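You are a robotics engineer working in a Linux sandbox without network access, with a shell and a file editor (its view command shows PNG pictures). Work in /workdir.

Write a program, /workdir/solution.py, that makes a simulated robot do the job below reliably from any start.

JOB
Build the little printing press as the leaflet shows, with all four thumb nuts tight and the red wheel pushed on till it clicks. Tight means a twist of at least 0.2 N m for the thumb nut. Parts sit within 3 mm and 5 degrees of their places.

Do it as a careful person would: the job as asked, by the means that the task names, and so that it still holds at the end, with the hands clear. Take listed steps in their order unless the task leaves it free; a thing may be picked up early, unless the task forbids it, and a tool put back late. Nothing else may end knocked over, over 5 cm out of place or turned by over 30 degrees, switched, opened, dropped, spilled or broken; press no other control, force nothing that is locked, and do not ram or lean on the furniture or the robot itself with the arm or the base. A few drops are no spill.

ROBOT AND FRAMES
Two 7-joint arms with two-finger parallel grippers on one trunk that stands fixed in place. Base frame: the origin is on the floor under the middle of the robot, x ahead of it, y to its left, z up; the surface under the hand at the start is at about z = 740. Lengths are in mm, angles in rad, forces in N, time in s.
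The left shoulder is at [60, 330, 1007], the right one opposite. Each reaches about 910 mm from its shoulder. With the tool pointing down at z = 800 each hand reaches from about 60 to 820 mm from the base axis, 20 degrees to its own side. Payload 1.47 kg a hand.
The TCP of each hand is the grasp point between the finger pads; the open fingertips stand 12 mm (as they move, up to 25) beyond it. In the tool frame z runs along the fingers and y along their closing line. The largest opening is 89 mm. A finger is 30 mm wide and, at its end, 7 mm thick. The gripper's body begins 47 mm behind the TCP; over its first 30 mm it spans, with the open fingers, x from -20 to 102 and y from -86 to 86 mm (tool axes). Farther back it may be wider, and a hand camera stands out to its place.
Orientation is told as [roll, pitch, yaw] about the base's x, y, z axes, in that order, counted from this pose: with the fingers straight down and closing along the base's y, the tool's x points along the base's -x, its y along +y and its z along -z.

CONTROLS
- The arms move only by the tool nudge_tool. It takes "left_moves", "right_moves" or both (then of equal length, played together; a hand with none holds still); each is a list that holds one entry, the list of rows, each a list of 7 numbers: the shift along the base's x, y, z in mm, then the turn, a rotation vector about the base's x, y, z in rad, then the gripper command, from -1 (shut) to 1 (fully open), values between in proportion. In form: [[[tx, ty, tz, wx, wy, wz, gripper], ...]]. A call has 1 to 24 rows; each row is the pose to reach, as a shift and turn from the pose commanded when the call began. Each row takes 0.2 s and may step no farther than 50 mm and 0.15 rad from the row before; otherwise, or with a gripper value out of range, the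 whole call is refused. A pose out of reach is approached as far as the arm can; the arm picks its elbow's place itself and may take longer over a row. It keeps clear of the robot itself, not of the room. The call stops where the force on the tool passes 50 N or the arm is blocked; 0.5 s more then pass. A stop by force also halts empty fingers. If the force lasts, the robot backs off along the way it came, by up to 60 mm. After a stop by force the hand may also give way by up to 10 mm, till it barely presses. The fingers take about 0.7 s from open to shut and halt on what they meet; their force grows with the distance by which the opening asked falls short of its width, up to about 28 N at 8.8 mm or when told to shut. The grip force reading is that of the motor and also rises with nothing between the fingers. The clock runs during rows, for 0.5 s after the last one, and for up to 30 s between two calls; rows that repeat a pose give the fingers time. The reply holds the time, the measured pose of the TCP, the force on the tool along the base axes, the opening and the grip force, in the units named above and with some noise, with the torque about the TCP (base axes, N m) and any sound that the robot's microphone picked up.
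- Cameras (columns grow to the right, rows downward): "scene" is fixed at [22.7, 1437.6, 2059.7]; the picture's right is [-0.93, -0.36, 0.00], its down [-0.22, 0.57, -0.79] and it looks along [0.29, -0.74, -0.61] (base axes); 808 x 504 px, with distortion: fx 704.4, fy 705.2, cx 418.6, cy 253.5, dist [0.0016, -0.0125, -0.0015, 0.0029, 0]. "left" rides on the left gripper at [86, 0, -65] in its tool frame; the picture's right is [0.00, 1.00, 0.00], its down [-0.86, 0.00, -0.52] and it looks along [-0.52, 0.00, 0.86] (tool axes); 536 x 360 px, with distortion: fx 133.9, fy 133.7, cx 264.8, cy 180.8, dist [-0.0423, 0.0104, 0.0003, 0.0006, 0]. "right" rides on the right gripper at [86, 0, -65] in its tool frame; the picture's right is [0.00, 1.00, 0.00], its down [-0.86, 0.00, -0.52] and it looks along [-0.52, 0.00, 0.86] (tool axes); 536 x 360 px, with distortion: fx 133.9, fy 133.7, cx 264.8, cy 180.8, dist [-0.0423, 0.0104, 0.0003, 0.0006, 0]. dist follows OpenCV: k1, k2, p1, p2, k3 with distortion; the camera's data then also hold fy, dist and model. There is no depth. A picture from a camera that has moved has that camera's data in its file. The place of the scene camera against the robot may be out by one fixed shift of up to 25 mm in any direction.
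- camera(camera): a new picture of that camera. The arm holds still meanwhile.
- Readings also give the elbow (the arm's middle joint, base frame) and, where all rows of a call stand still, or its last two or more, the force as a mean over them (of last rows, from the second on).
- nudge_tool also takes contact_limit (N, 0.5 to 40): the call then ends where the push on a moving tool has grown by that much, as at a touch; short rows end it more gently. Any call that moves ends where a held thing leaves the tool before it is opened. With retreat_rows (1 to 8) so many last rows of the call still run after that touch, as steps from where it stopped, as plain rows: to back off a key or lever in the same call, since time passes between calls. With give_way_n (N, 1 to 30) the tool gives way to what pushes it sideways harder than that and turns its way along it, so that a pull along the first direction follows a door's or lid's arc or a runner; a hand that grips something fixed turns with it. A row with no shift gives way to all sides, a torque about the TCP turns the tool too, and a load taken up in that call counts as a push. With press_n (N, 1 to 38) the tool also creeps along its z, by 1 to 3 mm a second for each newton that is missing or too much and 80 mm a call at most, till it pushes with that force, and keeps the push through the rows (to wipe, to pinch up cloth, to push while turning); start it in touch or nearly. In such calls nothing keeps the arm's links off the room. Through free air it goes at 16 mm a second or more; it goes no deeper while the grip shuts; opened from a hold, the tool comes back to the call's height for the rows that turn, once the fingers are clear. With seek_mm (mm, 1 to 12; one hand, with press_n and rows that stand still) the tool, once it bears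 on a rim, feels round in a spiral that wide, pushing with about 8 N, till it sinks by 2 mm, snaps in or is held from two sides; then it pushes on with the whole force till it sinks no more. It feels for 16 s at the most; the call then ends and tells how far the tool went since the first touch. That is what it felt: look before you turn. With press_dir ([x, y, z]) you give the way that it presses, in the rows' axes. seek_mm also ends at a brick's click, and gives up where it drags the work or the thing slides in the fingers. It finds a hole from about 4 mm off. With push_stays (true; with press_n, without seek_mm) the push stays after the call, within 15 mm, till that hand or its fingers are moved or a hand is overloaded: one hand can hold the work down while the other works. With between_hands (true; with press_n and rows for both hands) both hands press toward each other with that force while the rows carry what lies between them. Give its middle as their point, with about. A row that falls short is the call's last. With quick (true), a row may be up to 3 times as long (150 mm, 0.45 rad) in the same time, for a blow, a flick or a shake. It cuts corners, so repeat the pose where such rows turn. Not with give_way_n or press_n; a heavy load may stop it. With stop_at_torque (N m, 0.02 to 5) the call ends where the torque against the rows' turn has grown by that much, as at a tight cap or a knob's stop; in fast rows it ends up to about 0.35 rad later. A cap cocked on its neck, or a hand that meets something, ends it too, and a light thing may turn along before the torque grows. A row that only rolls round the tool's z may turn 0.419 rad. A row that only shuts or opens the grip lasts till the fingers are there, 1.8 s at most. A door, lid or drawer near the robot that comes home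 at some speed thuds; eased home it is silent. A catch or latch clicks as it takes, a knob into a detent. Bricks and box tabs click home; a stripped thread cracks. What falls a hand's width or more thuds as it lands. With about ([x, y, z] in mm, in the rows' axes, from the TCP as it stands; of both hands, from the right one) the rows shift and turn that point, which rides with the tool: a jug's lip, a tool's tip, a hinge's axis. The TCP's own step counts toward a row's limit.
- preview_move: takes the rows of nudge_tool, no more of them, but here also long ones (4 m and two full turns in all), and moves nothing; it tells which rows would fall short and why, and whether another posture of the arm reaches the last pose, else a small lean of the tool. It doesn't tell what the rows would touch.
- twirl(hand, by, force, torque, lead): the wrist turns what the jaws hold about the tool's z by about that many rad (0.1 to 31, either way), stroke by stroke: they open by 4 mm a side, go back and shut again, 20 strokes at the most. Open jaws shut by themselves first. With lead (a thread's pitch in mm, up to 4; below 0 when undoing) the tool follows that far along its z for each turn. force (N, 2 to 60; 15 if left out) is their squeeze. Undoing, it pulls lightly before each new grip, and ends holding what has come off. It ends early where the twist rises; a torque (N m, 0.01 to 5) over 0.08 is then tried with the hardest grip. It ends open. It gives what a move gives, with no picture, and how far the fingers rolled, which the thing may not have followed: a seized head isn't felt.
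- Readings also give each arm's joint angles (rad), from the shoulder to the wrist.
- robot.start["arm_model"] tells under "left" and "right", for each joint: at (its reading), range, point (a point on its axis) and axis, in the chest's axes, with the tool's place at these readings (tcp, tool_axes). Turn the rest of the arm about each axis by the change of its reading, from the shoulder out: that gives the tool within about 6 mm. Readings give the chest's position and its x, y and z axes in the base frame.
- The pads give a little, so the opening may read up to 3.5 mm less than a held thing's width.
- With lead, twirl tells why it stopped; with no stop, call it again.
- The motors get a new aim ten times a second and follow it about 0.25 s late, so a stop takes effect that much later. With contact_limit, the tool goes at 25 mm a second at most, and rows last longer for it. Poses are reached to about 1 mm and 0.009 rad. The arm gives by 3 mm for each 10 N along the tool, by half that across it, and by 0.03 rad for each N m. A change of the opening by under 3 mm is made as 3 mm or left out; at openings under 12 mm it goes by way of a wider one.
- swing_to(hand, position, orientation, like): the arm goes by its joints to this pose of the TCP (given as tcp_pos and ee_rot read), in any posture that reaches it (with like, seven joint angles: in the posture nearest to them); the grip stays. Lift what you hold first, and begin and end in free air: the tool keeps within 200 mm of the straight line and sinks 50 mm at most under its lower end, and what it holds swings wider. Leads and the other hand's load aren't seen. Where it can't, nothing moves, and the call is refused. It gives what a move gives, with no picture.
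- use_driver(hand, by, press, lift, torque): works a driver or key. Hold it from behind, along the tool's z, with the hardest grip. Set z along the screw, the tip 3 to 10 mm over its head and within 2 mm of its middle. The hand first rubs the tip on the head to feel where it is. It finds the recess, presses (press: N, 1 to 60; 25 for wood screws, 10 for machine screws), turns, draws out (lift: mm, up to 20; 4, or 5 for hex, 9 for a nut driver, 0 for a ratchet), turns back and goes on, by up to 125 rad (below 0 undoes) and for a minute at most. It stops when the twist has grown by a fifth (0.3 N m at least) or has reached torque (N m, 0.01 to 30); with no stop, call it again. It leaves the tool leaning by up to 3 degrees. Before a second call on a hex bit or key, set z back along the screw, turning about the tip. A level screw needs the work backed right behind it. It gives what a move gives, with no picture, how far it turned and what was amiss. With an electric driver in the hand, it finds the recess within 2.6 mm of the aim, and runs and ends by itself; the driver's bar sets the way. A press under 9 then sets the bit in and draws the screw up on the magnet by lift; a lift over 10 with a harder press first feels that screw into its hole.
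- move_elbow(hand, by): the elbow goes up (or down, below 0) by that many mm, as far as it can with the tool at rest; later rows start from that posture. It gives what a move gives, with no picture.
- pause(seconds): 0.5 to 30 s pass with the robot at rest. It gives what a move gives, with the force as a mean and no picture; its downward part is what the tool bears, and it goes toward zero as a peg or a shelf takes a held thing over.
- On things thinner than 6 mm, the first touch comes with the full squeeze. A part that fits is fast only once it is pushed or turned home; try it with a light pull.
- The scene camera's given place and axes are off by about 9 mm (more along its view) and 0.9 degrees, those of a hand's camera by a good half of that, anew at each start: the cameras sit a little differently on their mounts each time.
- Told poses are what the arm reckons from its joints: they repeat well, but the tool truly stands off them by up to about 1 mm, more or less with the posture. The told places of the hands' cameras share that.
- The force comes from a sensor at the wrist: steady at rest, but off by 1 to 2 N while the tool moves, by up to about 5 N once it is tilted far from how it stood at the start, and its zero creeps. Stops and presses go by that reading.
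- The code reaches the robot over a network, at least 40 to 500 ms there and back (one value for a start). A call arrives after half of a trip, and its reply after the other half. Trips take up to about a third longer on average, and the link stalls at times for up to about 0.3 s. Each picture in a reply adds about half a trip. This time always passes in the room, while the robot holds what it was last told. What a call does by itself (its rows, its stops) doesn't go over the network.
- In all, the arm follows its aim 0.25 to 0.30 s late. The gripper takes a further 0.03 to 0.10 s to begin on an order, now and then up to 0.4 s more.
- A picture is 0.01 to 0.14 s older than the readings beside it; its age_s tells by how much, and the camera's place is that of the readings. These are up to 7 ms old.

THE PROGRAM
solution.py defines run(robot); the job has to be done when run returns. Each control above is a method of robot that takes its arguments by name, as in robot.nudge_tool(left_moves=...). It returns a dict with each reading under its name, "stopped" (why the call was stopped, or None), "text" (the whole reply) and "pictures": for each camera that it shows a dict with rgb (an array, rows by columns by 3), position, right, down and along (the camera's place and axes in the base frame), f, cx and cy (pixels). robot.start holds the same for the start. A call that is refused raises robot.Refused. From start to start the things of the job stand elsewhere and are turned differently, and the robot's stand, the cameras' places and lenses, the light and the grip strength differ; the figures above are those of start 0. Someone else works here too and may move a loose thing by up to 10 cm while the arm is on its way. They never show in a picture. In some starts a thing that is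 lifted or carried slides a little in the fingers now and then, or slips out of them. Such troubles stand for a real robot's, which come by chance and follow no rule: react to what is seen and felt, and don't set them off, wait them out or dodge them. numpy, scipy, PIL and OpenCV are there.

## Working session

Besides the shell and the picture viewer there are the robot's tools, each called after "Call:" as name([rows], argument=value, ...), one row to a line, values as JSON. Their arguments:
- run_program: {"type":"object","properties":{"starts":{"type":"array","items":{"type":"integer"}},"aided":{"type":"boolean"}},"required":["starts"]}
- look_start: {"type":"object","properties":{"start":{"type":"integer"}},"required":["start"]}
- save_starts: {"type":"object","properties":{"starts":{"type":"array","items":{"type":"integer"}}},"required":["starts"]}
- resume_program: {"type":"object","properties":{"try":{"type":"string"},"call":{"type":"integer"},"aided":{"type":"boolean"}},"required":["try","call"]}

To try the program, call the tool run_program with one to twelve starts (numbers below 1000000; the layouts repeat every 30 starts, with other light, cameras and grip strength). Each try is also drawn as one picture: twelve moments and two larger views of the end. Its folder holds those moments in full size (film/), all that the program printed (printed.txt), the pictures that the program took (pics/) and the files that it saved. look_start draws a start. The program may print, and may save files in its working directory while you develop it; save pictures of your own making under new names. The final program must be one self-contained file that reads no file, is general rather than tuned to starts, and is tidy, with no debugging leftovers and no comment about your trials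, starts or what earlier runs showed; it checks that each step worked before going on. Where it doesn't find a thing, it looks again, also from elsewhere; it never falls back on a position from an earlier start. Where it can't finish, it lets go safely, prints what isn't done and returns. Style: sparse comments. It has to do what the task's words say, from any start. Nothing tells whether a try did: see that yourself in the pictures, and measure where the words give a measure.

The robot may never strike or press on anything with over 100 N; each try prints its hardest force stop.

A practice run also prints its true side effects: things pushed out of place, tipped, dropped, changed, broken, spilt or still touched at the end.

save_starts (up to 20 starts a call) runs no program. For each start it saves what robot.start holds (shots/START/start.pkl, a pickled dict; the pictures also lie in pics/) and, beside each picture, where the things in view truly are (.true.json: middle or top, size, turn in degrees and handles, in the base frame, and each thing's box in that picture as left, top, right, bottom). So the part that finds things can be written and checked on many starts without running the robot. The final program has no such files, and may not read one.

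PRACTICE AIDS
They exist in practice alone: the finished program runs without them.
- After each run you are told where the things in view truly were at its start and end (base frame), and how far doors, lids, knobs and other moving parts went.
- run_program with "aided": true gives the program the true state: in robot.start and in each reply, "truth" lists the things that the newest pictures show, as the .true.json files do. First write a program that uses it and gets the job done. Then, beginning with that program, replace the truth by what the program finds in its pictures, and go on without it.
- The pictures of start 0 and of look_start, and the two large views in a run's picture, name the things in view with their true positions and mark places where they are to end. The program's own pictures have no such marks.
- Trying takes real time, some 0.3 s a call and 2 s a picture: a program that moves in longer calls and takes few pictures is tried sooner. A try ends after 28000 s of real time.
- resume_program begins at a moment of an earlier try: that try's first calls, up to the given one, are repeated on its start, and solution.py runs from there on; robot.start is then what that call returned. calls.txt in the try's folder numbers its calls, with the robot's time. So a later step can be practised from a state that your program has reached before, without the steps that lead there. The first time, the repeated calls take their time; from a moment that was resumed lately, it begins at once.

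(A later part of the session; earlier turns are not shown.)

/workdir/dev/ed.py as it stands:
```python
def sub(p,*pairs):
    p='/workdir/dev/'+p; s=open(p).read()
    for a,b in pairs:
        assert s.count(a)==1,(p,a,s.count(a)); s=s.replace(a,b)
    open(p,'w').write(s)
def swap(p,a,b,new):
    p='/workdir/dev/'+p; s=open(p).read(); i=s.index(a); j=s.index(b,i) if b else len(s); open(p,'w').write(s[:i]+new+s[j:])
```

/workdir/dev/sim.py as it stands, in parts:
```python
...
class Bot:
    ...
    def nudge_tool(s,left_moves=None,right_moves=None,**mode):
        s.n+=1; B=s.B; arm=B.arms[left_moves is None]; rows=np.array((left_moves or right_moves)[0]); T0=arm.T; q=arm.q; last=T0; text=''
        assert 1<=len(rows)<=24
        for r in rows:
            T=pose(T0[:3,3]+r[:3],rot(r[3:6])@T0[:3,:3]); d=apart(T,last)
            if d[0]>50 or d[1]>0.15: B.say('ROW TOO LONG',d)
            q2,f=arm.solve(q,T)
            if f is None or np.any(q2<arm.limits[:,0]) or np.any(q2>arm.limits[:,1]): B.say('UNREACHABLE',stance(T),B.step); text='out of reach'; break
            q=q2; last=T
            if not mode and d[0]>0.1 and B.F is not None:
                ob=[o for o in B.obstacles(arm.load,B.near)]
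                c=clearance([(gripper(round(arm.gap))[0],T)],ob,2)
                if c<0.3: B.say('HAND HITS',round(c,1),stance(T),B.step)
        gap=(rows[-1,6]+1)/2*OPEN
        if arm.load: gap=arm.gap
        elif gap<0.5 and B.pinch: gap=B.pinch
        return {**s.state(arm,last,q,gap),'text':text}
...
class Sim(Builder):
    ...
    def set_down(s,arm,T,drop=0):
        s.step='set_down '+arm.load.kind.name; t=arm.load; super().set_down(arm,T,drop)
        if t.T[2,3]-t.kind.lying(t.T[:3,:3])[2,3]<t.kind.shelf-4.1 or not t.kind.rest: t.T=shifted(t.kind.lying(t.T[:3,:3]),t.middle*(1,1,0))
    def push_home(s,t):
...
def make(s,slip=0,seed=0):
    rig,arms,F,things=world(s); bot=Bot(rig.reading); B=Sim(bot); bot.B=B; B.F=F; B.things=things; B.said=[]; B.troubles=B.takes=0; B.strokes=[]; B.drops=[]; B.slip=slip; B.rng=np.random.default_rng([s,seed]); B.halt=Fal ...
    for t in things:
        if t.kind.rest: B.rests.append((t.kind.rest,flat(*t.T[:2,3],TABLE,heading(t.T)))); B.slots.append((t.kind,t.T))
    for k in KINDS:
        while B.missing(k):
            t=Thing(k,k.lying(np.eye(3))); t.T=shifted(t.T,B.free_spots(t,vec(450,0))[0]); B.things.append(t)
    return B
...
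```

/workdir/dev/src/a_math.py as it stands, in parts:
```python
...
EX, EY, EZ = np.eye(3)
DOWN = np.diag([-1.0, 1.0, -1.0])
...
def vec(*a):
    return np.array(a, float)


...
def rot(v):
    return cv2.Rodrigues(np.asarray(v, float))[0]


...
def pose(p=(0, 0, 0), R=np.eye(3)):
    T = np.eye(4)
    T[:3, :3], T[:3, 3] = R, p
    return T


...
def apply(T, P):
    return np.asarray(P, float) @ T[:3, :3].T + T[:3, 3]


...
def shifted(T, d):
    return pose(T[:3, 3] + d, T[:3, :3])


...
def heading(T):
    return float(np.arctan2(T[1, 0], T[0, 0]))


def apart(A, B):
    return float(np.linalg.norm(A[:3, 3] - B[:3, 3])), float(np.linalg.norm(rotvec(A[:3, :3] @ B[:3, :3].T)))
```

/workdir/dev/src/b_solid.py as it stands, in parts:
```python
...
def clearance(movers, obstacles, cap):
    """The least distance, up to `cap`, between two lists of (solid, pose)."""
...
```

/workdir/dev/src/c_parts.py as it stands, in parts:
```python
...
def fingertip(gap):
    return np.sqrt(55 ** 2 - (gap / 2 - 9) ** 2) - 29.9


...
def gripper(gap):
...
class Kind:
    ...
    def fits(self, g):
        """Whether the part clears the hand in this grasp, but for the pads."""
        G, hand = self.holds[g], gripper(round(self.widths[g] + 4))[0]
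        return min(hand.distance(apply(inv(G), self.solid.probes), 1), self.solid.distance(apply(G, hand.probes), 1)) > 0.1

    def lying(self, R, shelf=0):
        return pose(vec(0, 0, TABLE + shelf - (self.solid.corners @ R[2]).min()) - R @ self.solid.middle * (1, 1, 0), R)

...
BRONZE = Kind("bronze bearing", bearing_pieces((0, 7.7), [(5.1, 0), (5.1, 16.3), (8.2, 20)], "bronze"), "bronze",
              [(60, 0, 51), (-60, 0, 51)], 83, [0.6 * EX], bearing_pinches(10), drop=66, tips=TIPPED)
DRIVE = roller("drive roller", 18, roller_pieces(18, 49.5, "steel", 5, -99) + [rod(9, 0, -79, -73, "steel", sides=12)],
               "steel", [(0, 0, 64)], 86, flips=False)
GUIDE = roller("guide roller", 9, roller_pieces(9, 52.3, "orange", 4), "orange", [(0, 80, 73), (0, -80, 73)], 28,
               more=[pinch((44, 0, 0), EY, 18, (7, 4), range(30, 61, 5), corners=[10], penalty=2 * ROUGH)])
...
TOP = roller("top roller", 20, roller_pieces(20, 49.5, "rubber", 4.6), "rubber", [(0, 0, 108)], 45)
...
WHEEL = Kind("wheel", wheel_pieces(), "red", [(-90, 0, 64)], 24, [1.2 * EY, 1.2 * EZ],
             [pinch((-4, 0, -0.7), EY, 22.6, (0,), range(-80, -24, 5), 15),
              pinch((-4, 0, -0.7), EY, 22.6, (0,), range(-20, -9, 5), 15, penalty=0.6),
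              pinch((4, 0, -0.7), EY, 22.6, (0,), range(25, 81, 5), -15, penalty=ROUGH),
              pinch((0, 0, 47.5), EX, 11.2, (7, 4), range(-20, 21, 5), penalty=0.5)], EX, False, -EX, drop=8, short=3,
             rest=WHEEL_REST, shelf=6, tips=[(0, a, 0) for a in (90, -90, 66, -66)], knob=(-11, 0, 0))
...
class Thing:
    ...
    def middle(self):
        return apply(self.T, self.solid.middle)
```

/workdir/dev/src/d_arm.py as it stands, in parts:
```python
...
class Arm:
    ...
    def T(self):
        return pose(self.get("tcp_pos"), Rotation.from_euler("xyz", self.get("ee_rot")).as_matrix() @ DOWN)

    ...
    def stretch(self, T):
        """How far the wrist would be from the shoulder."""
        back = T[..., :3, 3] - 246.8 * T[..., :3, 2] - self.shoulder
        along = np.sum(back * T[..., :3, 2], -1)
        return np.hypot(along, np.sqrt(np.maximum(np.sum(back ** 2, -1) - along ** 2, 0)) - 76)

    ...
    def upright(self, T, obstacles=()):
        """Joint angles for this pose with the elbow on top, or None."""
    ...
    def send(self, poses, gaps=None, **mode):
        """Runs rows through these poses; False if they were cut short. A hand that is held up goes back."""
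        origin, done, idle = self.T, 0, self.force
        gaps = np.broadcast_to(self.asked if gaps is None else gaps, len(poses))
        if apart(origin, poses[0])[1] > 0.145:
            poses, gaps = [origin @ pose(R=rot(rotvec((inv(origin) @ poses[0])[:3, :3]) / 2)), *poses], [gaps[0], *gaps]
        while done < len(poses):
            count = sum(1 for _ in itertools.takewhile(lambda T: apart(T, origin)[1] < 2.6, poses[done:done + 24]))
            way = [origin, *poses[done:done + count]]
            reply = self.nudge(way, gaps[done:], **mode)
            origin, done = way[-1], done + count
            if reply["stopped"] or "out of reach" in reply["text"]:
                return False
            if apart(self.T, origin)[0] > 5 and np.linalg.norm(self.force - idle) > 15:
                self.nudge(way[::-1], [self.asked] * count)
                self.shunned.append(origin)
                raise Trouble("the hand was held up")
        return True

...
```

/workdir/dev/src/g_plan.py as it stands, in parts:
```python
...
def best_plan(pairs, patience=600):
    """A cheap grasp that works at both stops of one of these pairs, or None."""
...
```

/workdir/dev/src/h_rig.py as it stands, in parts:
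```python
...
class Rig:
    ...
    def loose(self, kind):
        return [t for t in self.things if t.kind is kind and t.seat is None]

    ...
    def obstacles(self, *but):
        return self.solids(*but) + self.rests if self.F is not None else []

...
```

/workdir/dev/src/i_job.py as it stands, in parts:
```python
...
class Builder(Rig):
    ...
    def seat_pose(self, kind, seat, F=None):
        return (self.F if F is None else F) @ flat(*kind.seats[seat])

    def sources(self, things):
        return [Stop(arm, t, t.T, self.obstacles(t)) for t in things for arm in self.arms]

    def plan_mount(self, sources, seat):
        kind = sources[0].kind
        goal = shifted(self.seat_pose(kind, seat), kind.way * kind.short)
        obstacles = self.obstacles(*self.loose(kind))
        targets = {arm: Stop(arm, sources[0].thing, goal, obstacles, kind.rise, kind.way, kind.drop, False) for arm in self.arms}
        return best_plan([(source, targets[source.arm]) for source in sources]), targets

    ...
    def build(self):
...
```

```bash
cd /workdir/dev; sed -n 1,300p src/i_job.py
```

```text
# ---------------------------------------------------------------- handling parts

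class Builder(Rig):
    def __init__(self, robot):
        super().__init__(robot)
        self.open = [(kind, seat) for kind in KINDS for seat in range(len(kind.seats))]

    def seat_pose(self, kind, seat, F=None):
        return (self.F if F is None else F) @ flat(*kind.seats[seat])

    def sources(self, things):
        return [Stop(arm, t, t.T, self.obstacles(t)) for t in things for arm in self.arms]

    def plan_mount(self, sources, seat):
        kind = sources[0].kind
        goal = shifted(self.seat_pose(kind, seat), kind.way * kind.short)
        obstacles = self.obstacles(*self.loose(kind))
        targets = {arm: Stop(arm, sources[0].thing, goal, obstacles, kind.rise, kind.way, kind.drop, False) for arm in self.arms}
        return best_plan([(source, targets[source.arm]) for source in sources]), targets

    def free_spots(self, thing, near):
        """Level places on the table with room all round for this part and the fingers, the nearest first."""
        x, y = self.F[:2, 3]
        grid = table_grid(30.0, TABLE + 6, (310, x), (y - 480, y + 480)).reshape(-1, 3)
        room = np.min([S.distances(apply(inv(T), grid)) for S, T in self.obstacles(thing)], 0)
        room = np.minimum(room, grid[:, 0] - 270) - thing.solid.radius
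        cost = np.linalg.norm(grid[:, :2] - near, axis=1) + 6 * np.maximum(70 - room, 0)
        return [grid[k] * (1, 1, 0) for k in np.argsort(cost) if room[k] > 15]

    def stands(self, thing, lies):
        """Free places for a part to lie in one of these ways."""
        kind = thing.kind
        for lie, spot in itertools.product(lies, self.free_spots(thing, vec(430, 0))[:12:6]):
            for quarter in range(4 if lie[2, 2] < 0.9 or kind.rest else 1 + kind.flips):
                yield flat(*spot, quarter * np.pi / 2) @ kind.lying(lie)

    def plan_shift(self, sources, targets):
        """A plan to lay a part down for a better grasp: upright, else nearer to it, else handier, else toppling."""
        thing, kind = sources[0].thing, sources[0].kind
        obstacles, R = self.obstacles(thing), kind.toppled(thing.T)[:3, :3]
        tipped = R[2, 2] < 0.9

        def move(stops, poses, test=lambda T: True):
            for T in poses:
                plan = best_plan([(s, Stop(s.arm, thing, T, obstacles, 24, drop=10 * tipped)) for s in stops], 150)
                if plan and test(T):
                    return plan

        def at(T):
            return [Stop(arm, thing, T, obstacles) for arm in self.arms]

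        def mountable(T):
            return not targets or best_plan([(s, targets[s.arm]) for s in at(T)])

        slots = [T for owner, T in self.slots
                 if owner is kind and kind.rest is RACK and clearance([(kind.solid, T)], self.solids(), 4) > 3]
        plan = move(sources, [*slots, *self.stands(thing, kind.lies[:1])], mountable)
        if plan or not tipped:
            return plan
        better = sorted((lie for lie in kind.lies if lie[2, 2] > R[2, 2] + 0.5), key=lambda lie: -lie[2, 2])
        tilts = [R @ rot(axis * 0.8) for axis in (EY, -EY, EX, -EX)]
        return move(sources, self.stands(thing, better[1:])) \
            or move(sources, self.stands(thing, [R]), lambda T: mountable(T) or move(at(T), self.stands(thing, better))) \
            or move(sources, self.stands(thing, [lie for lie in tilts if lie[2, 2] > R[2, 2] + 0.15]))

    def sight_loose(self, thing, view, reach, turn):
        """Finds a loose part anew, near where it should lie."""
        kind, S, others = thing.kind, thing.solid, self.solids(thing)
        rough = locate(S, turned(S, thing.T, np.radians(range(-turn, turn + 1, 12))), [view], [view.uncovered(others)], reach)
        find = max((Find(kind, T, [view], others, 0.3) for T in (thing.T, rough)), key=lambda find: find.score)
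        if find.mark < 0:
            self.forget(thing)
            raise Trouble(f"the {kind.name} is not where it was")
        unmoved, support, _ = settle(S, thing.T, [view], [0.6, 0.6, 0.5, 0.003, 0.003, 0.02], (3, 2, 1.5, 1.5), others)
        thing.T = unmoved if support > 0.88 * find.support else kind.like(find.T, thing.T)

    def take(self, plan, lift=28):
        """Looks at the part from close by, pinches it and lifts it."""
        arm, thing = plan.arm, plan.thing
        kind, grasp = thing.kind, plan.turn @ plan.hold
        self.travel(arm, over(kind, thing.T @ grasp, HOVER), plan.gap)
        if thing.seat is None:
            planned = thing.T @ grasp
            self.sight_loose(thing, self.look(arm), 16, 24)
            shift, turn = apart(thing.T @ grasp, planned)
            if shift > 5 or turn > 0.12:
                raise Trouble(f"the {kind.name} lies otherwise")
        tool = thing.T @ grasp
        if arm.creep(over(kind, tool, 30), tool, limit=6) < 3:
            arm.jaws(0)
        if arm.asked or abs(arm.gap - plan.width) > 2:
            arm.jaws(plan.gap)
            arm.line(over(kind, tool, HOVER))
            arm.shunned.append(tool)
            if thing.seat is None:
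                self.forget(thing)
            raise Trouble(f"the {kind.name} was missed")
        thing.hold = shifted(inv(plan.hold), (inv(arm.T) @ tool)[:3, 3] * (1, 0, 1))
        arm.load, thing.width, thing.origin, self.clicked = thing, arm.gap, thing.T @ plan.turn, False
        if lift and not arm.line(shifted(arm.T, lift * EZ), pace=0.1, hold=0, contact_limit=25):
            arm.line(tool, pace=0.1)
            self.let_go(arm)
            raise Trouble(f"the {kind.name} is caught")

    def sight_load(self, arm, view):
        """Finds how the part sits between the fingers, where it may have sagged or swung."""
        thing, camera = arm.load, inv(view.T) @ arm.T
        S, others, droop = thing.solid, self.solids(thing), 0.04 if thing.kind is BED else 0.004
        pivot = vec(0, 0, fingertip(thing.width) - 5)

        def fit(sag, sigma, reaches):
            def hold(x):
                sunk = shifted(thing.hold, -(sag + x[6]) * arm.T[2, :3])
                return nudged(sunk, x[:6], apply(inv(sunk), pivot))

            x, support, _ = align(S, [view], lambda x, k: camera @ hold(x), sigma, reaches, others)
            return support, hold(x)

        support, hold = fit(0, [1.2, 0.5, 0.5, droop, 0.012, 0.004, 0.4], (3, 2, 1.5, 1.5))
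        for slack, gain in ((1, 0.07), (5, 0.15)):
            if slack == 1 or support < 0.35:
                sigma = [slack, 0.5, 0.5 * slack, 3 * droop, 0.15, 0.01, 3]
                other = max((fit(sag, sigma, (9, 6, 4, 3, 2, 1.5)[2 * (slack == 1):]) for sag in (2, 7)), key=lambda f: f[0])
                moved = np.linalg.norm(apply(other[1], S.corners) - apply(hold, S.corners), axis=1).max()
                if other[0] > support + (gain if moved > 2 else 0.3):
                    support, hold = other
        thing.hold, thing.T = hold, arm.T @ hold
        return support

    def sight_frame(self, view):
        """The frame as this picture shows it, which shares the picture's errors with the parts in it."""
        return settle(FRAME, self.F, [view], [1, 1, 0.7, 0.002, 0.002, 0.004], (3, 2, 1.5, 1.5), self.solids()[2:])[0]

    def feel_in(self, arm, tool, start, end):
        """Slides the load from `start` to `end` along its way, feeling about where it is held up; gives the last aim."""
        kind = arm.load.kind
        way, offsets = kind.way, iter(kind.offsets)
        side, base, deepest, height, eased = np.zeros(3), np.zeros(3), start, start, False
        arm.send([shifted(tool, way * start)] * 3)
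        idle = arm.force
        for attempt in range(len(kind.offsets) + 12):
            arm.creep(shifted(tool, side + way * end), limit=8 if height < kind.drop else 4)
            offset, push = (arm.T - tool)[:3, 3], arm.force - idle
            height, push = offset @ way, push - way * (push @ way)
            if height < end + (3.2 if end < 0 else 1) or attempt > 4 and height < kind.drop - 8:
                return shifted(tool, side)
            if height < deepest - 3:
                base, deepest, offsets, eased = side, height, iter(kind.offsets), False
            if np.linalg.norm(push) > 2 and not eased:
                side = offset - way * height + 0.2 * push
            elif (step := next(offsets, None)) is not None:
                side = base + step
            else:
                break
            eased = np.linalg.norm(push) > 2 and not eased
            arm.send([shifted(tool, side + way * (height + 3))] * 2)
        arm.line(shifted(tool, side + way * start), pace=0.25)
        raise Trouble(f"the {kind.name} does not go in")

    def set_in(self, plan, seat):
        """Brings the held part to its seat, slides it in and lets go."""
        arm, thing, kind, way = plan.arm, plan.thing, plan.thing.kind, plan.way
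        for attempt in range(3):
            self.travel(arm, shifted(plan.goal, way * plan.rise) @ inv(thing.hold))
            view = self.look(arm)
            self.sight_load(arm, view)
            goal = self.sight_frame(view) @ inv(self.F) @ plan.goal
            tool = goal @ inv(thing.hold)
            if apart(tool, plan.goal @ plan.hold)[0] > 12 or arm.follow(arm.q, [shifted(tool, way * plan.rise)]) is None \
                    or clearance([(gripper(round(thing.width + 7))[0], shifted(tool, way * plan.drop))], self.obstacles(thing), 1) < 0:
                raise Trouble(f"the {kind.name} has slid in the fingers")
            arm.line(shifted(tool, way * plan.rise))
            try:
                if kind is BED:
                    tilted = nudged(tool, np.r_[0, 0, 0, 0.04 * goal[:3, 0] * -1], thing.hold[:3, 3])
                    arm.line(shifted(tilted, way * plan.rise))
                    tool = shifted(tool, (self.feel_in(arm, tilted, plan.rise, 5) - tilted)[:3, 3])
                    if arm.creep(shifted(tool, -1.5 * way), limit=6) > 3:
                        arm.line(shifted(tilted, way * 5), shifted(tilted, way * plan.rise), pace=0.25)
                        raise Trouble("the bed does not go down")
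                else:
                    tool = self.feel_in(arm, tool, plan.rise, plan.drop or -1.5)
                break
            except Trouble:
                arm.check_load()
                if attempt == 2:
                    arm.shunned.append(tool)
                    raise
        self.let_go(arm, way)
        thing.T, thing.seat = goal if kind is NUT else plan.goal, seat

    def let_go(self, arm, way=EZ):
        width = arm.load.width
        arm.jaws(width + 9)
        clear = arm.T @ flat(0, 0, -18)
        arm.line(clear, tool_pose(arm.raised(stance(shifted(clear, 25 * way)), 0)), pace=0.5, hold=2)

    def set_down(self, arm, T, drop=0):
        """Lays the held part down, or lets it go just above the table; unless it stands firmly, it has to be found anew."""
        thing = arm.load
        self.travel(arm, shifted(T, 24 * EZ) @ inv(thing.hold))
        self.sight_load(arm, self.look(arm))
        tool = T @ inv(thing.hold)
        if apart(tool, arm.T)[1] > 0.25:
            tool = shifted(arm.T, -24 * EZ)
        arm.line(shifted(tool, 20 * EZ))
        arm.creep(shifted(tool, (drop or -4) * EZ))
        T = arm.T @ thing.hold
        thing.T, thing.seat = rested(thing.kind, thing.kind.toppled(T)), None
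        self.let_go(arm)
        if drop or T[2, 2] < 0.97:
            self.forget(thing)

    def put_back(self, arm):
        """Lays the held part where it was taken from or, if the hand has no room there, on a free spot."""
        thing = arm.load
        lying = thing.kind.lying(thing.kind.toppled(arm.T @ thing.hold)[:3, :3])
        spots = self.free_spots(thing, arm.T[:2, 3])[:24:6]
        for T in [thing.origin] + [shifted(lying, spot + h * EZ) for h in (0, 8, 16) for spot in spots]:
            tool, obstacles = T @ inv(thing.hold), self.obstacles(thing)
            if clearance([(gripper(round(thing.width + 8))[0], tool)], obstacles, 1) > 0 and arm.upright(tool, obstacles) is not None:
                return self.set_down(arm, T)
        raise Trouble(f"the {thing.kind.name} can't be laid down")

    def plan_push(self, thing, point):
        """An arm and a tool pose with a corner of the shut fingertips at this point of a seated part."""
        way, options = thing.kind.way, []
        for arm, lean, swing, sign in itertools.product(self.arms, np.radians(range(-65, 66, 5)), (0, 0.35, -0.35), (0, np.pi)):
            R = rot(EZ * swing) @ rot(EY * lean) @ DOWN @ rot(EZ * sign)
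            tool = pose(point - R @ vec(-15 * np.sign(R[:, 0] @ way), 0, fingertip(0)), R)
            if lean and R[:, 2] @ way < -0.7 and arm.stretch(tool) < REACH - 4:
                inward = R[:2, 0] @ unit(arm.shoulder[:2] - point[:2])
                cost = abs(lean) + abs(swing) + 0.3 * (arm is not self.busy) + 3 * max(inward - 0.7, 0)
                options.append((cost + arm.aversion(tool[None])[0], arm, tool))
        for _, arm, tool in sorted(options, key=lambda option: option[0]):
            hand = gripper(0)[0]
            if clearance([(hand, tool)], self.obstacles(thing), 3) > 1.5 and arm.upright(tool, self.obstacles()) is not None \
                    and clearance([(hand, shifted(tool, (4 + thing.kind.short) * way))], self.obstacles(), 3) > 1.5:
                return arm, tool
        raise Stuck(f"the {thing.kind.name} can't be pushed home")

    def push_home(self, thing):
        """Pushes a white bearing down, or the wheel on till it clicks, with the shut fingertips."""
        kind, way = thing.kind, thing.kind.way
        home = self.seat_pose(kind, thing.seat)
        arm, tool = self.plan_push(thing, apply(home, kind.knob))
        self.travel(arm, shifted(tool, 25 * way), 0)
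        idle = arm.force
        arm.creep(shifted(tool, -2 * way), limit=5)
        for _ in range(32):
            left, push = (arm.T - tool)[:3, 3] @ way, (arm.force - idle) @ way
            firm = push > 44 or self.clicked if kind is WHEEL else push > (8 if left < 1.5 else 20)
            if firm or left < -7 or not arm.send([shifted(arm.T, -way)] * 3):
                break
        arm.line(shifted(arm.T, 25 * way), pace=0.3)
        if not (self.clicked if kind is WHEEL else abs(left) < 2.5):
            arm.shunned.append(tool)
            raise Trouble(f"the {kind.name} does not go home")
        thing.T = home

    def recover(self):
        """Frees the hands after a step has gone wrong, and looks for what was lost."""
        for arm in self.arms:
            thing = arm.load
            if thing and arm.gap < 4:
                thing.T, arm.load = arm.T @ thing.hold, None
                self.forget(thing)
            elif thing:
                thing.width = arm.gap
                self.put_back(arm)
        self.follow_up()

    def shift(self, things, targets=None):
        """Moves one of these parts to a better place; False if none can be taken."""
        for thing in things:
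            sources = [s for s in self.sources([thing]) if best_plan([(s, s)])]
            plan = sources and self.plan_shift(sources, targets)
            if plan:
                self.take(plan)
                self.set_down(plan.arm, plan.goal, plan.drop)
                self.follow_up()
                return True
        return False

    def rake_strokes(self, thing, end):
        """Poses of a roller that stands on end beside this part, and strokes that push it towards one end of the frame."""
        S, spot = GUIDE.solid, thing.middle * (1, 1, 0)
        obstacles, near = self.obstacles(thing, *self.loose(GUIDE)), (spot - self.F[:3, 3])[0]
        for x in (165, 135, near):
            d = unit(apply(self.F, (x, 170 * end, 0)) * (1, 1, 0) - spot)
            tip = spot - d * (((spot - apply(thing.T, thing.solid.corners)) @ d).max() + 12) + EZ * (TABLE + 6)
            if clearance([(thing.solid, shifted(thing.T, 30 * d + 3 * EZ))], obstacles, 2) > 1:
                for trail, aside in itertools.product((0.3, 0.6, -0.15), (0, 0.2, -0.2)):
                    up = unit(EZ - trail * d + aside * EX)
                    T = pose(tip + 70.5 * up, rot(unit(np.cross(EX, up)) * np.arccos(up[0])))
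                    if clearance([(S, T), (S, shifted(T, 40 * d)), (S, shifted(T, 30 * EZ))], obstacles, 3) > 2.5:
                        yield T, 40 * d
```

```bash
cd /workdir/dev; sed -n 300,560p src/i_job.py
```

```text
    def plan_rake(self, thing, sources, ends):
        for end in ends:
            for T, stroke in self.rake_strokes(thing, end):
                obstacles = self.obstacles(*self.loose(GUIDE))
                plan = best_plan([(s, Stop(s.arm, s.thing, T, obstacles, 40)) for s in sources], 60)
                if plan:
                    tool = shifted(plan.goal, stroke) @ plan.hold
                    if clearance([(gripper(18)[0], tool)], obstacles, 4) > 3 and plan.arm.upright(tool) is not None:
                        return plan, stroke, (end,)
        return None, None, ends

    def rake(self, thing):
        """Pushes a part out from behind the frame, with a guide roller for a stick, till the fingers can get at it."""
        nearer = np.copysign(1, thing.middle[1] - self.F[1, 3])
        plan, stroke, ends = self.plan_rake(thing, self.sources(self.loose(GUIDE)), (nearer, -nearer))
        if plan is None:
            return False
        arm, stick, source = plan.arm, plan.thing, plan.source
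        source.cost[source.grasps != plan.grasp] = np.inf
        self.take(plan)
        for _ in range(10):
            self.travel(arm, shifted(plan.goal, 40 * EZ) @ inv(stick.hold))
            self.sight_load(arm, self.look(arm))
            tool = plan.goal @ inv(stick.hold)
            if apart(tool, plan.goal @ plan.hold)[1] > 0.15:
                raise Trouble("the roller has swung in the fingers")
            arm.line(shifted(tool, 38 * EZ))
            if arm.creep(tool) < 3:
                arm.creep(shifted(tool, stroke), limit=6)
                thing.T = shifted(thing.T, 0.6 * (arm.T - tool)[:3, 3] * (1, 1, 0))
            clear = shifted(arm.T, -0.3 * (arm.T - tool)[:3, 3] * (1, 1, 0))
            arm.line(clear, shifted(clear, 40 * EZ), pace=0.3, hold=2)
            stick.T = arm.T @ stick.hold
            self.sight_loose(thing, self.look(arm), 30, 84)
            stick.T = stick.origin
            if any(best_plan([(s, s)]) for s in self.sources([thing])):
                break
            plan, stroke, ends = self.plan_rake(thing, [source], ends)
            if plan is None:
                break
        self.put_back(arm)
        return True

    def behind(self, thing):
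        x, y, _ = apply(inv(self.F), thing.middle)
        return thing.seat is None and not thing.kind.rest and 72 < x < 200 and abs(y) < 125

    def clear_behind(self):
        """Fetches small parts from behind the frame, while there is still room for the hand."""
        for _ in range(12):
            parts = sorted(filter(self.behind, self.things), key=lambda t: -abs(t.middle[1] - self.F[1, 3]))
            if not (self.shift(parts) or any(map(self.rake, parts))):
                return

    def make_room(self, thing):
        """Moves a part that lies close to this one out of the way."""
        gaps = {t: t.solid.distances(apply(inv(t.T), thing.middle[None]))[0] for t in self.things if t.seat is None}
        return any(self.shift([t]) for t in sorted(gaps, key=gaps.get) if t is not thing and gaps[t] < 90)

    def mount(self, kind, seat):
        """Brings a part of this kind to this seat."""
        for _ in range(5):
            if not self.loose(kind):
                self.search([kind])
            parts = self.loose(kind)
            if not parts:
                raise Stuck(f"no {kind.name} was found")
            plan, targets = self.plan_mount(self.sources(parts), seat)
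            if plan:
                self.take(plan)
                self.set_in(plan, seat)
                return plan.thing
            if not (self.shift(parts, targets) or any(map(self.make_room, parts)) or any(map(self.rake, filter(self.behind, parts)))):
                break
        for thing in self.loose(kind):
            self.forget(thing)
        raise Trouble(f"no {kind.name} can be taken")

    def overlook(self, point):
        """A picture of a point of the press from above."""
        x, y, _ = point
        for arm in sorted(self.arms, key=lambda a: abs(y - a.shoulder[1]) - 200 * (a is self.busy)):
            for view in self.tour(arm, [(x - 50, y, 935, 0, 0, 0.6 * arm.side), (x, y, 935, 0, -0.2, 1.57 * arm.side)]):
                return view
        raise Trouble("the press can't be looked at")

    def gauge(self, thing, view, shifts, sigma):
        """How far a part is off its seat, how well its outline is met there, and how well its colour."""
        seen = self.sight_frame(view) @ inv(self.F)
        others = [(S, seen @ T) for S, T in self.solids(thing)]
        fits = [settle(thing.solid, shifted(seen @ thing.T, d), [view], sigma, (4, 3, 2, 1.5), others) for d in shifts]
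        T, support, _ = max(fits, key=lambda fit: fit[1] + 0.08 * (fit is fits[0]))
        return (T - seen @ thing.T)[:3, 3], support, likeness(thing.solid, T, [view], others)[0]

    def confirm(self, thing):
        """Checks that a part is in its seat, or on the way in if it still has to be pushed."""
        kind, view = thing.kind, self.look(self.busy)
        slack = 0 if kind.knob is None else kind.drop
        for last in (False, True):
            if last or likeness(thing.solid, thing.T, [view], self.solids(thing))[1] > 150:
                shifts = [kind.way * h for h in range(0, slack + 13, 6)]
                off, support, colour = self.gauge(thing, view, shifts, [1, 1, 1, 0.02, 0.02, 0.02] + 2 * np.r_[abs(kind.way), 0, 0, 0])
                present = support + 0.1 * colour > 0.2
                if present and off @ kind.way < slack + 5:
                    return
            view = None if last else self.overlook(thing.middle)
        thing.T, thing.seat = shifted(thing.T, off), None
        if not present:
            self.forget(thing)
        raise Trouble(f"the {kind.name} is not in its seat")

    # ------------------------------------------------------------ nuts and bed

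    def plan_stroke(self, nut):
        """The arm and the tool poses for the longest turn of this nut, as upright as may be."""
        obstacles, options = self.obstacles(nut), []
        home = self.seat_pose(NUT, nut.seat)[:3, 3]
        for lean in (0, 0.14, -0.14, 0.28, -0.28, 0.42, -0.42):
            R = rot(EY * lean) @ DOWN
            hold = pose(EZ * (3.5 + 12 * abs(lean)) - R[:, 2] * fingertip(24.8), R)
            tools = np.array([flat(*home, -a) @ hold for a in np.arange(45) * STEP])
            free = np.array([clearance([(gripper(32)[0], T)], obstacles, 3) > 1 for T in tools])
            for arm in self.arms:
                inward = np.sum(tools[:, :2, 0] * unit(arm.shoulder[:2] - tools[:, :2, 3]), 1)
                good = np.tile(free & (arm.stretch(tools) < REACH - 4) & (inward < 0.8), 2)
                for k in np.nonzero(good[:45])[0]:
                    run = np.arange(k, k + np.argmin(np.r_[good[k:k + 19], False])) % 45
                    options.append((8 * abs(lean) - len(run) + inward[run].max() + 2 * (arm is not self.busy), arm, tools[run]))
            if lean <= 0 and options and min(option[0] for option in options) < 8 * abs(lean) - 17.5:
                break
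        for _, arm, tools in sorted(options, key=lambda option: option[0])[:30]:
            q = arm.upright(tools[0], obstacles)
            if len(tools) > 5 and q is not None and arm.follow(q, tools, obstacles) is not None:
                return arm, [shifted(T, (nut.T[:3, 3] - home) * (1, 1, 0)) for T in tools]
        raise Stuck("a thumb nut is out of reach")

    def tighten(self, nut):
        """Runs the nut down its stud, stroke by stroke, and on till it takes a firm twist."""
        arm, stroke = self.plan_stroke(nut)
        axis, turned_by = nut.T[:3, 3], 0.0

        def sunk(T, angle):
            return shifted(T, EZ * max(NUT.short - 0.3 - PITCH * angle / (2 * np.pi), 0))

        def twisted():
            return arm.get("ft_torque")[2] + np.cross(arm.T[:3, 3] - axis, arm.force)[2] / 1000

        self.travel(arm, shifted(stroke[0], 28 * EZ), 33)
        if arm.creep(sunk(stroke[0], 0), limit=6) > 2.5:
            arm.back(30)
            raise Trouble("the fingers don't get down to the thumb nut")
        idle = twisted()
        arm.jaws(0)
        while turned_by < 12 * 2 * np.pi and abs(arm.gap - 24.8) < 2:
            if not arm.send([sunk(T, turned_by + STEP * k) for k, T in enumerate(stroke)][1:], stop_at_torque=0.12):
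                twists = []
                while len(twists) < 12 and apart(arm.T, stroke[-1])[1] > 0.05:
                    arm.send([nudged(arm.T, vec(0, 0, 0, 0, 0, -0.05), apply(inv(arm.T), axis))] * 3)
                    twists.append(twisted() - idle)
                    if twists[-1] > 0.3 or len(twists) == 12 and np.median(twists[-5:]) > 0.22:
                        arm.jaws(33)
                        arm.line(shifted(arm.T, 30 * EZ), hold=2)
                        nut.T = shifted(nut.T, -EZ * NUT.short)
                        return
            steps = min(int(apart(arm.T, stroke[0])[1] / STEP), len(stroke) - 1)
            turned_by += apart(arm.T, stroke[0])[1]
            back = [sunk(T, turned_by) for T in stroke[steps::-1] + stroke[:1] * 2]
            arm.send([arm.T] + back, [33] * len(back) + [0])
        arm.jaws(33)
        arm.line(shifted(arm.T, 30 * EZ))
        if turned_by > 12 * 2 * np.pi:
            nut.seat = None
        raise Trouble("the thumb nut does not get tight")

    def slide(self, thing, by, limit):
        """Pinches a seated part and slides it along, at most till it bears on something."""
        plan = best_plan([(source, source) for source in self.sources([thing])])
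        if plan is None:
            raise Trouble(f"the {thing.kind.name} can't be got at")
        arm = plan.arm
        self.take(plan, 0)
        start = arm.T
        if not arm.line(shifted(start, by + 0.3 * EZ), pace=0.025, hold=2, contact_limit=limit):
            arm.send([shifted(arm.T, -0.5 * unit(by))] * 3)
        thing.T = shifted(thing.T, (arm.T - start)[:3, 3] * (1, 1, 0))
        self.let_go(arm)

    def centre_bed(self):
        """Rolls the bed to the middle of the press, if it has run off."""
        bed = self.seated(BED, 0)
        for _ in range(4):
            shifts = [EY * d for d in (0, 7, -7, 14, -14, 21, -21, 28, -28)]
            off, _, _ = self.gauge(bed, self.overlook(bed.middle + 30 * EX), shifts, [0.5, 6, 0.5, 0.003, 0.003, 0.003])
            bed.T = shifted(bed.T, EY * off[1])
            back = EY * (self.F - bed.T)[1, 3]
            if abs(back[1]) < 1.2:
                return
            self.slide(bed, back, 20)
        raise Trouble("the bed does not stay in the middle")

    # ------------------------------------------------------------ the whole job

    def persist(self, step, *arguments):
        """Tries a step till it works."""
        for attempt in range(14):
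            try:
                self.recover()
                return step(*arguments)
            except Trouble as trouble:
                reason = str(trouble)
        raise Stuck(reason)

    def seated(self, kind, seat):
        return next((t for t in self.things if t.kind is kind and t.seat == seat), None)

    def fit(self, kind, seat):
        if kind is WHITE and not self.seated(kind, seat):
            # The top roller has to stand aside for the bearing to pass.
            self.slide(self.seated(TOP, 0), -7 * np.sign(kind.seats[seat][0]) * self.F[:3, 0], 10)
        thing = self.seated(kind, seat) or self.mount(kind, seat)
        self.confirm(thing)
        if kind is NUT:
            self.tighten(thing)
        elif kind.knob is not None:
            self.push_home(thing)

    def build(self):
        self.persist(self.survey)
        self.persist(self.search, KINDS)
        self.persist(self.clear_behind)
        while self.open:
            self.persist(self.fit, *self.open[0])
            self.open.pop(0)
        self.persist(self.centre_bed)


def run(robot):
    builder = Builder(robot)
    try:
        builder.build()
    except Stuck as reason:
        print(f"Not finished: {reason}.")
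        print("Not done:", ", ".join(f"{kind.name} {seat + 1}" for kind, seat in builder.open) or "centring the bed")
    try:
        builder.persist(builder.park)
    except Stuck:
        print("The hands could not be cleared away.")
```

```bash
cd /workdir/dev; export OMP_NUM_THREADS=1 OPENBLAS_NUM_THREADS=1
python - <<'E'
from ed import *
sub('src/d_arm.py',("        if apart(origin, poses[0])[1] > 0.145:","        if poses and apart(origin, poses[0])[1] > 0.145:"))
sub('sim.py',("if c<0.3: B.say","if c<0.3 and 'push' not in B.step: B.say"))
E
cat > t_g.py <<'E'
from sim import *
for s in (0,1,3):
    B=make(s)
    for t in B.things:
        if t.kind in (GUIDE,DRIVE,TOP): print(t.kind.name,t.middle.round(),round(np.degrees(heading(t.T))))
    for k,seat in ((BRONZE,0),(BRONZE,1),(DRIVE,0)):
        t=B.loose(k)[0]; t.T=B.seat_pose(k,seat); t.seat=seat
    src=B.sources(B.loose(GUIDE))
    print(s,B.F[:3,3],[ (x.arm.hand,len(x.cost),bool(best_plan([(x,x)]))) for x in src])
    for seat in (0,1):
        plan,tg=B.plan_mount(B.sources(B.loose(GUIDE)),seat)
        print('  seat',seat,plan and (plan.arm.hand,plan.grasp),[(a.hand,len(x.cost),bool(best_plan([(x,x)]))) for a,x in tg.items()])
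print([ (g,GUIDE.fits(g)) for g in range(0,len(GUIDE.holds),12)])
E
python t_g.py
```

```text
drive roller [652. 123. 766.] 16
top roller [645. 199. 768.] 16
guide roller [626. 263. 757.] 16
guide roller [613. 311. 757.] 16
0 [ 650. -100.  740.] [('left', 350, True), ('right', 174, True), ('left', 354, True), ('right', 124, True)]
  seat 0 ('left', np.int64(88)) [('left', 2230, True), ('right', 1874, True)]
  seat 1 ('left', np.int64(86)) [('left', 492, True), ('right', 2830, True)]
drive roller [645.  53. 766.] -7
top roller [669. 126. 768.] -7
guide roller [677. 192. 757.] -7
guide roller [684. 242. 757.] -7
1 [ 650. -150.  740.] [('left', 330, True), ('right', 133, True), ('left', 322, True), ('right', 54, False)]
  seat 0 ('left', np.int64(88)) [('left', 1994, True), ('right', 2130, True)]
  seat 1 ('left', np.int64(87)) [('left', 278, True), ('right', 2872, True)]
drive roller [653. 111. 766.] -6
top roller [675. 185. 768.] -6
guide roller [682. 251. 757.] -6
guide roller [687. 301. 757.] -6
3 [ 650. -100.  740.] [('left', 330, True), ('right', 54, False), ('left', 334, True), ('right', 4, False)]
  seat 0 ('left', np.int64(88)) [('left', 2226, True), ('right', 1874, True)]
  seat 1 ('left', np.int64(86)) [('left', 492, True), ('right', 2822, True)]
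[(0, np.True_), (12, np.True_), (24, np.True_), (36, np.True_), (48, np.True_), (60, np.True_), (72, np.True_), (84, np.True_), (96, np.True_), (108, np.True_), (120, np.True_), (132, np.True_), (144, np.True_), (156, np.True_), (168, np.True_), (180, np.True_), (192, np.True_), (204, np.True_), (216, np.True_), (228, np.True_)]
```

```bash
cd /workdir/dev; export OMP_NUM_THREADS=1 OPENBLAS_NUM_THREADS=1
python sim.py "[0,1,3]"
```

```text
0 STUCK no guide roller can be taken guide roller cpu 20 takes 7 swings 4 troubles 14 stroke 0
      !! no guide roller can be taken | set_down top roller
      !! no guide roller can be taken | set_down top roller
      !! no guide roller can be taken | set_down top roller
1 STUCK no guide roller can be taken guide roller cpu 29 takes 7 swings 4 troubles 14 stroke 0
      !! no guide roller can be taken | set_down top roller
      !! no guide roller can be taken | set_down top roller
      !! no guide roller can be taken | set_down top roller
3 STUCK no guide roller can be taken guide roller cpu 18 takes 6 swings 6 troubles 14 stroke 0
      !! no guide roller can be taken | set_in guide roller
      !! no guide roller can be taken | set_in guide roller
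      !! no guide roller can be taken | set_in guide roller
```

```bash
cd /workdir/dev; export OMP_NUM_THREADS=1 OPENBLAS_NUM_THREADS=1
cat > t_g.py <<'E'
from sim import *
for s in (0,3):
    B=make(s); B.halt=True
    pm=Builder.plan_mount
    def f(self,src,seat):
        r=pm(self,src,seat)
        if src[0].kind is GUIDE: print('plan_mount',seat,bool(r[0]),[(x.arm.hand,x.thing.middle.round(),len(x.cost),int(x.checked.sum()),int(np.isfinite(x.cost[x.checked]).sum())) for x in list(src)+list(r[1].values())])
        return r
    Builder.plan_mount=f
    try: B.build()
    except Halt: pass
    Builder.plan_mount=pm
    print([(t.kind.name,t.seat,t.middle.round()) for t in B.things if t.kind.rest])
E
python t_g.py | cut -c1-420
```

```text
plan_mount 0 True [('left', array([626., 263., 753.]), 74, 0, 0), ('right', array([626., 263., 753.]), 74, 0, 0), ('left', array([613., 311., 757.]), 354, 8, 4), ('right', array([613., 311., 757.]), 124, 0, 0), ('left', array([626., 263., 753.]), 2228, 2, 2), ('right', array([626., 263., 753.]), 1866, 0, 0)]
plan_mount 1 False [('left', array([626., 263., 753.]), 74, 0, 0), ('right', array([626., 263., 753.]), 74, 0, 0), ('left', array([626., 263., 753.]), 488, 0, 0), ('right', array([626., 263., 753.]), 2826, 0, 0)]
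plan_mount 1 False [('left', array([626., 263., 753.]), 74, 0, 0), ('right', array([626., 263., 753.]), 74, 0, 0), ('left', array([626., 263., 753.]), 488, 0, 0), ('right', array([626., 263., 753.]), 2826, 0, 0)]
[('drive roller', 0, array([ 636., -100.,  804.])), ('top roller', None, array([430., 170., 760.])), ('guide roller', None, array([626., 263., 753.])), ('guide roller', 0, array([650., -20., 813.])), ('bed', None, array([ 711., -419.,  767.])), ('wheel', None, array([816., -12., 798.]))]
plan_mount 0 True [('left', array([682., 251., 757.]), 330, 6, 2), ('right', array([682., 251., 757.]), 54, 0, 0), ('left', array([687., 301., 753.]), 74, 0, 0), ('right', array([687., 301., 753.]), 0, 0, 0), ('left', array([682., 251., 757.]), 2224, 2, 2), ('right', array([682., 251., 757.]), 1866, 0, 0)]
plan_mount 1 False [('left', array([687., 301., 753.]), 74, 0, 0), ('right', array([687., 301., 753.]), 0, 0, 0), ('left', array([687., 301., 753.]), 490, 0, 0), ('right', array([687., 301., 753.]), 2820, 0, 0)]
[('drive roller', 0, array([ 636., -100.,  804.])), ('top roller', None, array([675., 185., 768.])), ('guide roller', 0, array([650., -20., 813.])), ('guide roller', None, array([687., 301., 753.])), ('bed', None, array([ 692., -329.,  765.])), ('wheel', None, array([813., 112., 798.]))]
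```

```bash
cd /workdir/dev; export OMP_NUM_THREADS=1 OPENBLAS_NUM_THREADS=1
python - <<'E'
from ed import *
sub('sim.py',("        if t.T[2,3]-t.kind.lying(t.T[:3,:3])[2,3]<t.kind.shelf-4.1 or not t.kind.rest: t.T=shifted(t.kind.lying(t.T[:3,:3]),t.middle*(1,1,0))",
"        t.T=shifted(t.kind.lying(t.T[:3,:3],t.kind.shelf*(T[2,3]-t.kind.lying(T[:3,:3])[2,3]>t.kind.shelf-2)),t.middle*(1,1,0))"))
E
(python sim.py "range(0,30,2)" > o0.txt 2>&1 &  python sim.py "range(1,30,2)" > o1.txt 2>&1; wait); cat o0.txt o1.txt
```

```text
0 STUCK the wheel can't be pushed home wheel cpu 29 takes 20 swings 10 troubles 0 stroke 19
2 ok cpu 22 takes 20 swings 5 troubles 0 stroke 19
4 ok cpu 22 takes 19 swings 10 troubles 0 stroke 18
6 STUCK there is no free way wheel cpu 41 takes 18 swings 11 troubles 14 stroke 19
      !! there is no free way | push wheel
      !! there is no free way | push wheel
      !! there is no free way | push wheel
8 STUCK the wheel can't be pushed home wheel cpu 20 takes 18 swings 8 troubles 0 stroke 19
10 STUCK there is no free way wheel cpu 37 takes 19 swings 7 troubles 14 stroke 19
      !! there is no free way | push wheel
      !! there is no free way | push wheel
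      !! there is no free way | push wheel
12 ok cpu 22 takes 18 swings 10 troubles 0 stroke 12
14 ok cpu 26 takes 19 swings 9 troubles 0 stroke 18
16 ok cpu 25 takes 20 swings 13 troubles 0 stroke 19
18 ok cpu 33 takes 23 swings 12 troubles 0 stroke 18
20 STUCK the wheel can't be pushed home wheel cpu 26 takes 18 swings 11 troubles 0 stroke 19
22 ok cpu 22 takes 18 swings 12 troubles 0 stroke 18
24 STUCK the wheel can't be pushed home wheel cpu 31 takes 19 swings 8 troubles 0 stroke 19
26 STUCK the wheel can't be pushed home wheel cpu 21 takes 19 swings 5 troubles 0 stroke 19
28 STUCK there is no free way bed cpu 18 takes 22 swings 9 troubles 14 stroke 0
      !! there is no free way | set_in bed
      !! there is no free way | set_in bed
      !! there is no free way | set_in bed
1 STUCK the wheel can't be pushed home wheel cpu 25 takes 22 swings 8 troubles 0 stroke 19
3 STUCK the wheel can't be pushed home wheel cpu 29 takes 20 swings 15 troubles 0 stroke 19
5 STUCK the wheel can't be pushed home wheel cpu 21 takes 19 swings 9 troubles 0 stroke 19
7 STUCK the wheel can't be pushed home wheel cpu 23 takes 19 swings 11 troubles 0 stroke 19
9 ok cpu 26 takes 19 swings 8 troubles 0 stroke 18
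11 STUCK the wheel can't be pushed home wheel cpu 22 takes 18 swings 10 troubles 0 stroke 19
13 ok cpu 23 takes 18 swings 12 troubles 0 stroke 18
15 STUCK the wheel can't be pushed home wheel cpu 23 takes 18 swings 11 troubles 0 stroke 19
17 ok cpu 28 takes 18 swings 8 troubles 0 stroke 17
19 ok cpu 20 takes 18 swings 16 troubles 0 stroke 11
21 STUCK the wheel can't be pushed home wheel cpu 25 takes 18 swings 9 troubles 0 stroke 19
23 ok cpu 20 takes 18 swings 8 troubles 0 stroke 17
25 STUCK there is no free way thumb nut cpu 62 takes 31 swings 9 troubles 16 stroke 18
      !! there is no free way | set_in thumb nut
      !! there is no free way | set_in thumb nut
      !! there is no free way | set_in thumb nut
27 STUCK the wheel can't be pushed home wheel cpu 24 takes 18 swings 9 troubles 0 stroke 19
29 ok cpu 20 takes 18 swings 8 troubles 0 stroke 17
```

```bash
cd /workdir/dev; export OMP_NUM_THREADS=1 OPENBLAS_NUM_THREADS=1
cat > t_g.py <<'E'
from sim import *
def done(s):
    B=make(s)
    for k,seat in B.open:
        t=B.loose(k)[0]; t.T=B.seat_pose(k,seat); t.seat=seat
    return B,t
if __name__=='__main__':
  for s in (0,6):
    B,thing=done(s); print(B.F[:3,3]); way=-EX; point=apply(thing.T,WHEEL.knob); thing.T=shifted(thing.T,3*way); hand=gripper(0)[0]
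    for arm, lean, swing, sign in itertools.product(B.arms, np.radians(range(-65, -44, 10)), (0, 0.35, -0.35), (0, np.pi)):
            R = rot(EZ * swing) @ rot(EY * lean) @ DOWN @ rot(EZ * sign)
            tool = pose(point - R @ vec(-15 * np.sign(R[:, 0] @ way), 0, fingertip(0)), R)
            print(arm.hand,round(np.degrees(lean)),swing,round(sign),round(R[:,2]@way,2),round(arm.stretch(tool)),round(clearance([(hand, tool)], B.obstacles(thing), 3),1),arm.upright(tool) is not None,arm.upright(shifted(tool,25*way)) is not None,round(clearance([(hand, shifted(tool, 7 * way))], B.obstacles(), 3),1))
E
python t_g.py | cut -c1-420; grep -h "push " /workdir/runs/022_*/log.txt | head -20
```

```text
[ 650. -100.  740.]
left -65 0 0 -0.91 438 -15.8 False False -15.8
left -65 0 3 -0.91 438 1.5 False False 3
left -65 0.35 0 -0.85 509 -15.8 False False -15.8
left -65 0.35 3 -0.85 509 0.1 False False 1.5
left -65 -0.35 0 -0.85 401 -15.8 False False -15.8
left -65 -0.35 3 -0.85 401 0.1 False False 1.5
left -55 0 0 -0.82 440 1.4 False False 2.9
left -55 0 3 -0.82 440 1.4 False False 2.9
left -55 0.35 0 -0.77 506 0.1 True True 1.4
left -55 0.35 3 -0.77 506 0.0 True True 1.4
left -55 -0.35 0 -0.77 403 0.1 True False 1.4
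left -55 -0.35 3 -0.77 403 0.0 True False 1.4
left -45 0 0 -0.71 449 1.4 True True 3
left -45 0 3 -0.71 449 1.4 True True 3
left -45 0.35 0 -0.66 508 0.1 True True 1.4
left -45 0.35 3 -0.66 508 0.0 True True 1.4
left -45 -0.35 0 -0.66 414 0.1 False True 1.4
left -45 -0.35 3 -0.66 414 0.0 False True 1.4
right -65 0 0 -0.91 300 -15.8 False True -15.8
right -65 0 3 -0.91 300 1.5 False True 3
right -65 0.35 0 -0.85 303 -15.8 False False -15.8
right -65 0.35 3 -0.85 303 0.1 True True 1.5
right -65 -0.35 0 -0.85 348 -15.8 True True -15.8
right -65 -0.35 3 -0.85 348 0.1 True True 1.5
right -55 0 0 -0.82 301 1.4 True True 2.9
right -55 0 3 -0.82 301 1.4 True True 2.9
right -55 0.35 0 -0.77 292 0.1 False False 1.4
right -55 0.35 3 -0.77 292 0.0 True True 1.4
right -55 -0.35 0 -0.77 347 0.1 True True 1.4
right -55 -0.35 3 -0.77 347 0.0 True True 1.4
right -45 0 0 -0.71 310 1.4 True True 3
right -45 0 3 -0.71 310 1.4 True True 3
right -45 0.35 0 -0.66 295 0.1 False False 1.4
right -45 0.35 3 -0.66 295 0.0 False False 1.4
right -45 -0.35 0 -0.66 353 0.1 True True 1.4
right -45 -0.35 3 -0.66 353 0.0 True True 1.4
[ 650. -300.  740.]
left -65 0 0 -0.91 611 -15.8 False False -15.8
left -65 0 3 -0.91 611 1.5 False False 3
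left -65 0.35 0 -0.85 691 -15.8 False False -15.8
left -65 0.35 3 -0.85 691 0.1 False False 1.5
left -65 -0.35 0 -0.85 556 -15.8 False False -15.8
left -65 -0.35 3 -0.85 556 0.1 False False 1.5
left -55 0 0 -0.82 613 1.4 False False 2.9
left -55 0 3 -0.82 613 1.4 False False 2.9
left -55 0.35 0 -0.77 686 0.1 False False 1.4
left -55 0.35 3 -0.77 686 0.0 False False 1.4
left -55 -0.35 0 -0.77 562 0.1 False False 1.4
left -55 -0.35 3 -0.77 562 0.0 False False 1.4
left -45 0 0 -0.71 621 1.4 True False 3
left -45 0 3 -0.71 621 1.4 True False 3
left -45 0.35 0 -0.66 685 0.1 False False 1.4
left -45 0.35 3 -0.66 685 0.0 False False 1.4
left -45 -0.35 0 -0.66 574 0.1 True True 1.4
left -45 -0.35 3 -0.66 574 0.0 True True 1.4
right -65 0 0 -0.91 262 -15.8 False False -15.8
right -65 0 3 -0.91 262 1.5 True False 3
right -65 0.35 0 -0.85 248 -15.8 False True -15.8
right -65 0.35 3 -0.85 248 0.1 True True 1.5
right -65 -0.35 0 -0.85 252 -15.8 True True -15.8
right -65 -0.35 3 -0.85 252 0.1 True True 1.5
right -55 0 0 -0.82 247 1.4 False False 2.9
right -55 0 3 -0.82 247 1.4 False False 2.9
right -55 0.35 0 -0.77 247 0.1 False False 1.4
right -55 0.35 3 -0.77 247 0.0 False False 1.4
right -55 -0.35 0 -0.77 252 0.1 False False 1.4
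right -55 -0.35 3 -0.77 252 0.0 False False 1.4
right -45 0 0 -0.71 246 1.4 False False 3
right -45 0 3 -0.71 246 1.4 False False 3
right -45 0.35 0 -0.66 252 0.1 True True 1.4
right -45 0.35 3 -0.66 252 0.0 True True 1.4
right -45 -0.35 0 -0.66 259 0.1 True True 1.4
right -45 -0.35 3 -0.66 259 0.0 True True 1.4
 381    828   push right [   0.   -5. -180.]
 222    505   push right [   0.   -5. -180.]
 266    574   push right [   0.   -5. -180.]
 304    643   push right [   0.    5. -180.]
 639   1724   push right [   0.  -60. -180.]
 641   1726   push right [   0.  -60. -180.]
 642   1726   push right [   0.  -60. -180.]
 643   1726   push right [   0.  -60. -180.]
 644   1726   push right [   0.  -65. -180.]
 645   1726   push right [   0.  -60. -180.]
 646   1726   push right [   0.  -65. -180.]
 647   1726   push right [   0.  -60. -180.]
 648   1726   push right [   0.  -65. -180.]
 649   1726   push right [   0.  -60. -180.]
 650   1726   push right [   0.  -65. -180.]
 651   1726   push right [   0.  -60. -180.]
 652   1726   push right [   0.  -65. -180.]
 653   1726   push right [   0.  -60. -180.]
 311    708   push left [   0.  -10. -180.]
 348    784   push right [   0.    5. -180.]
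```

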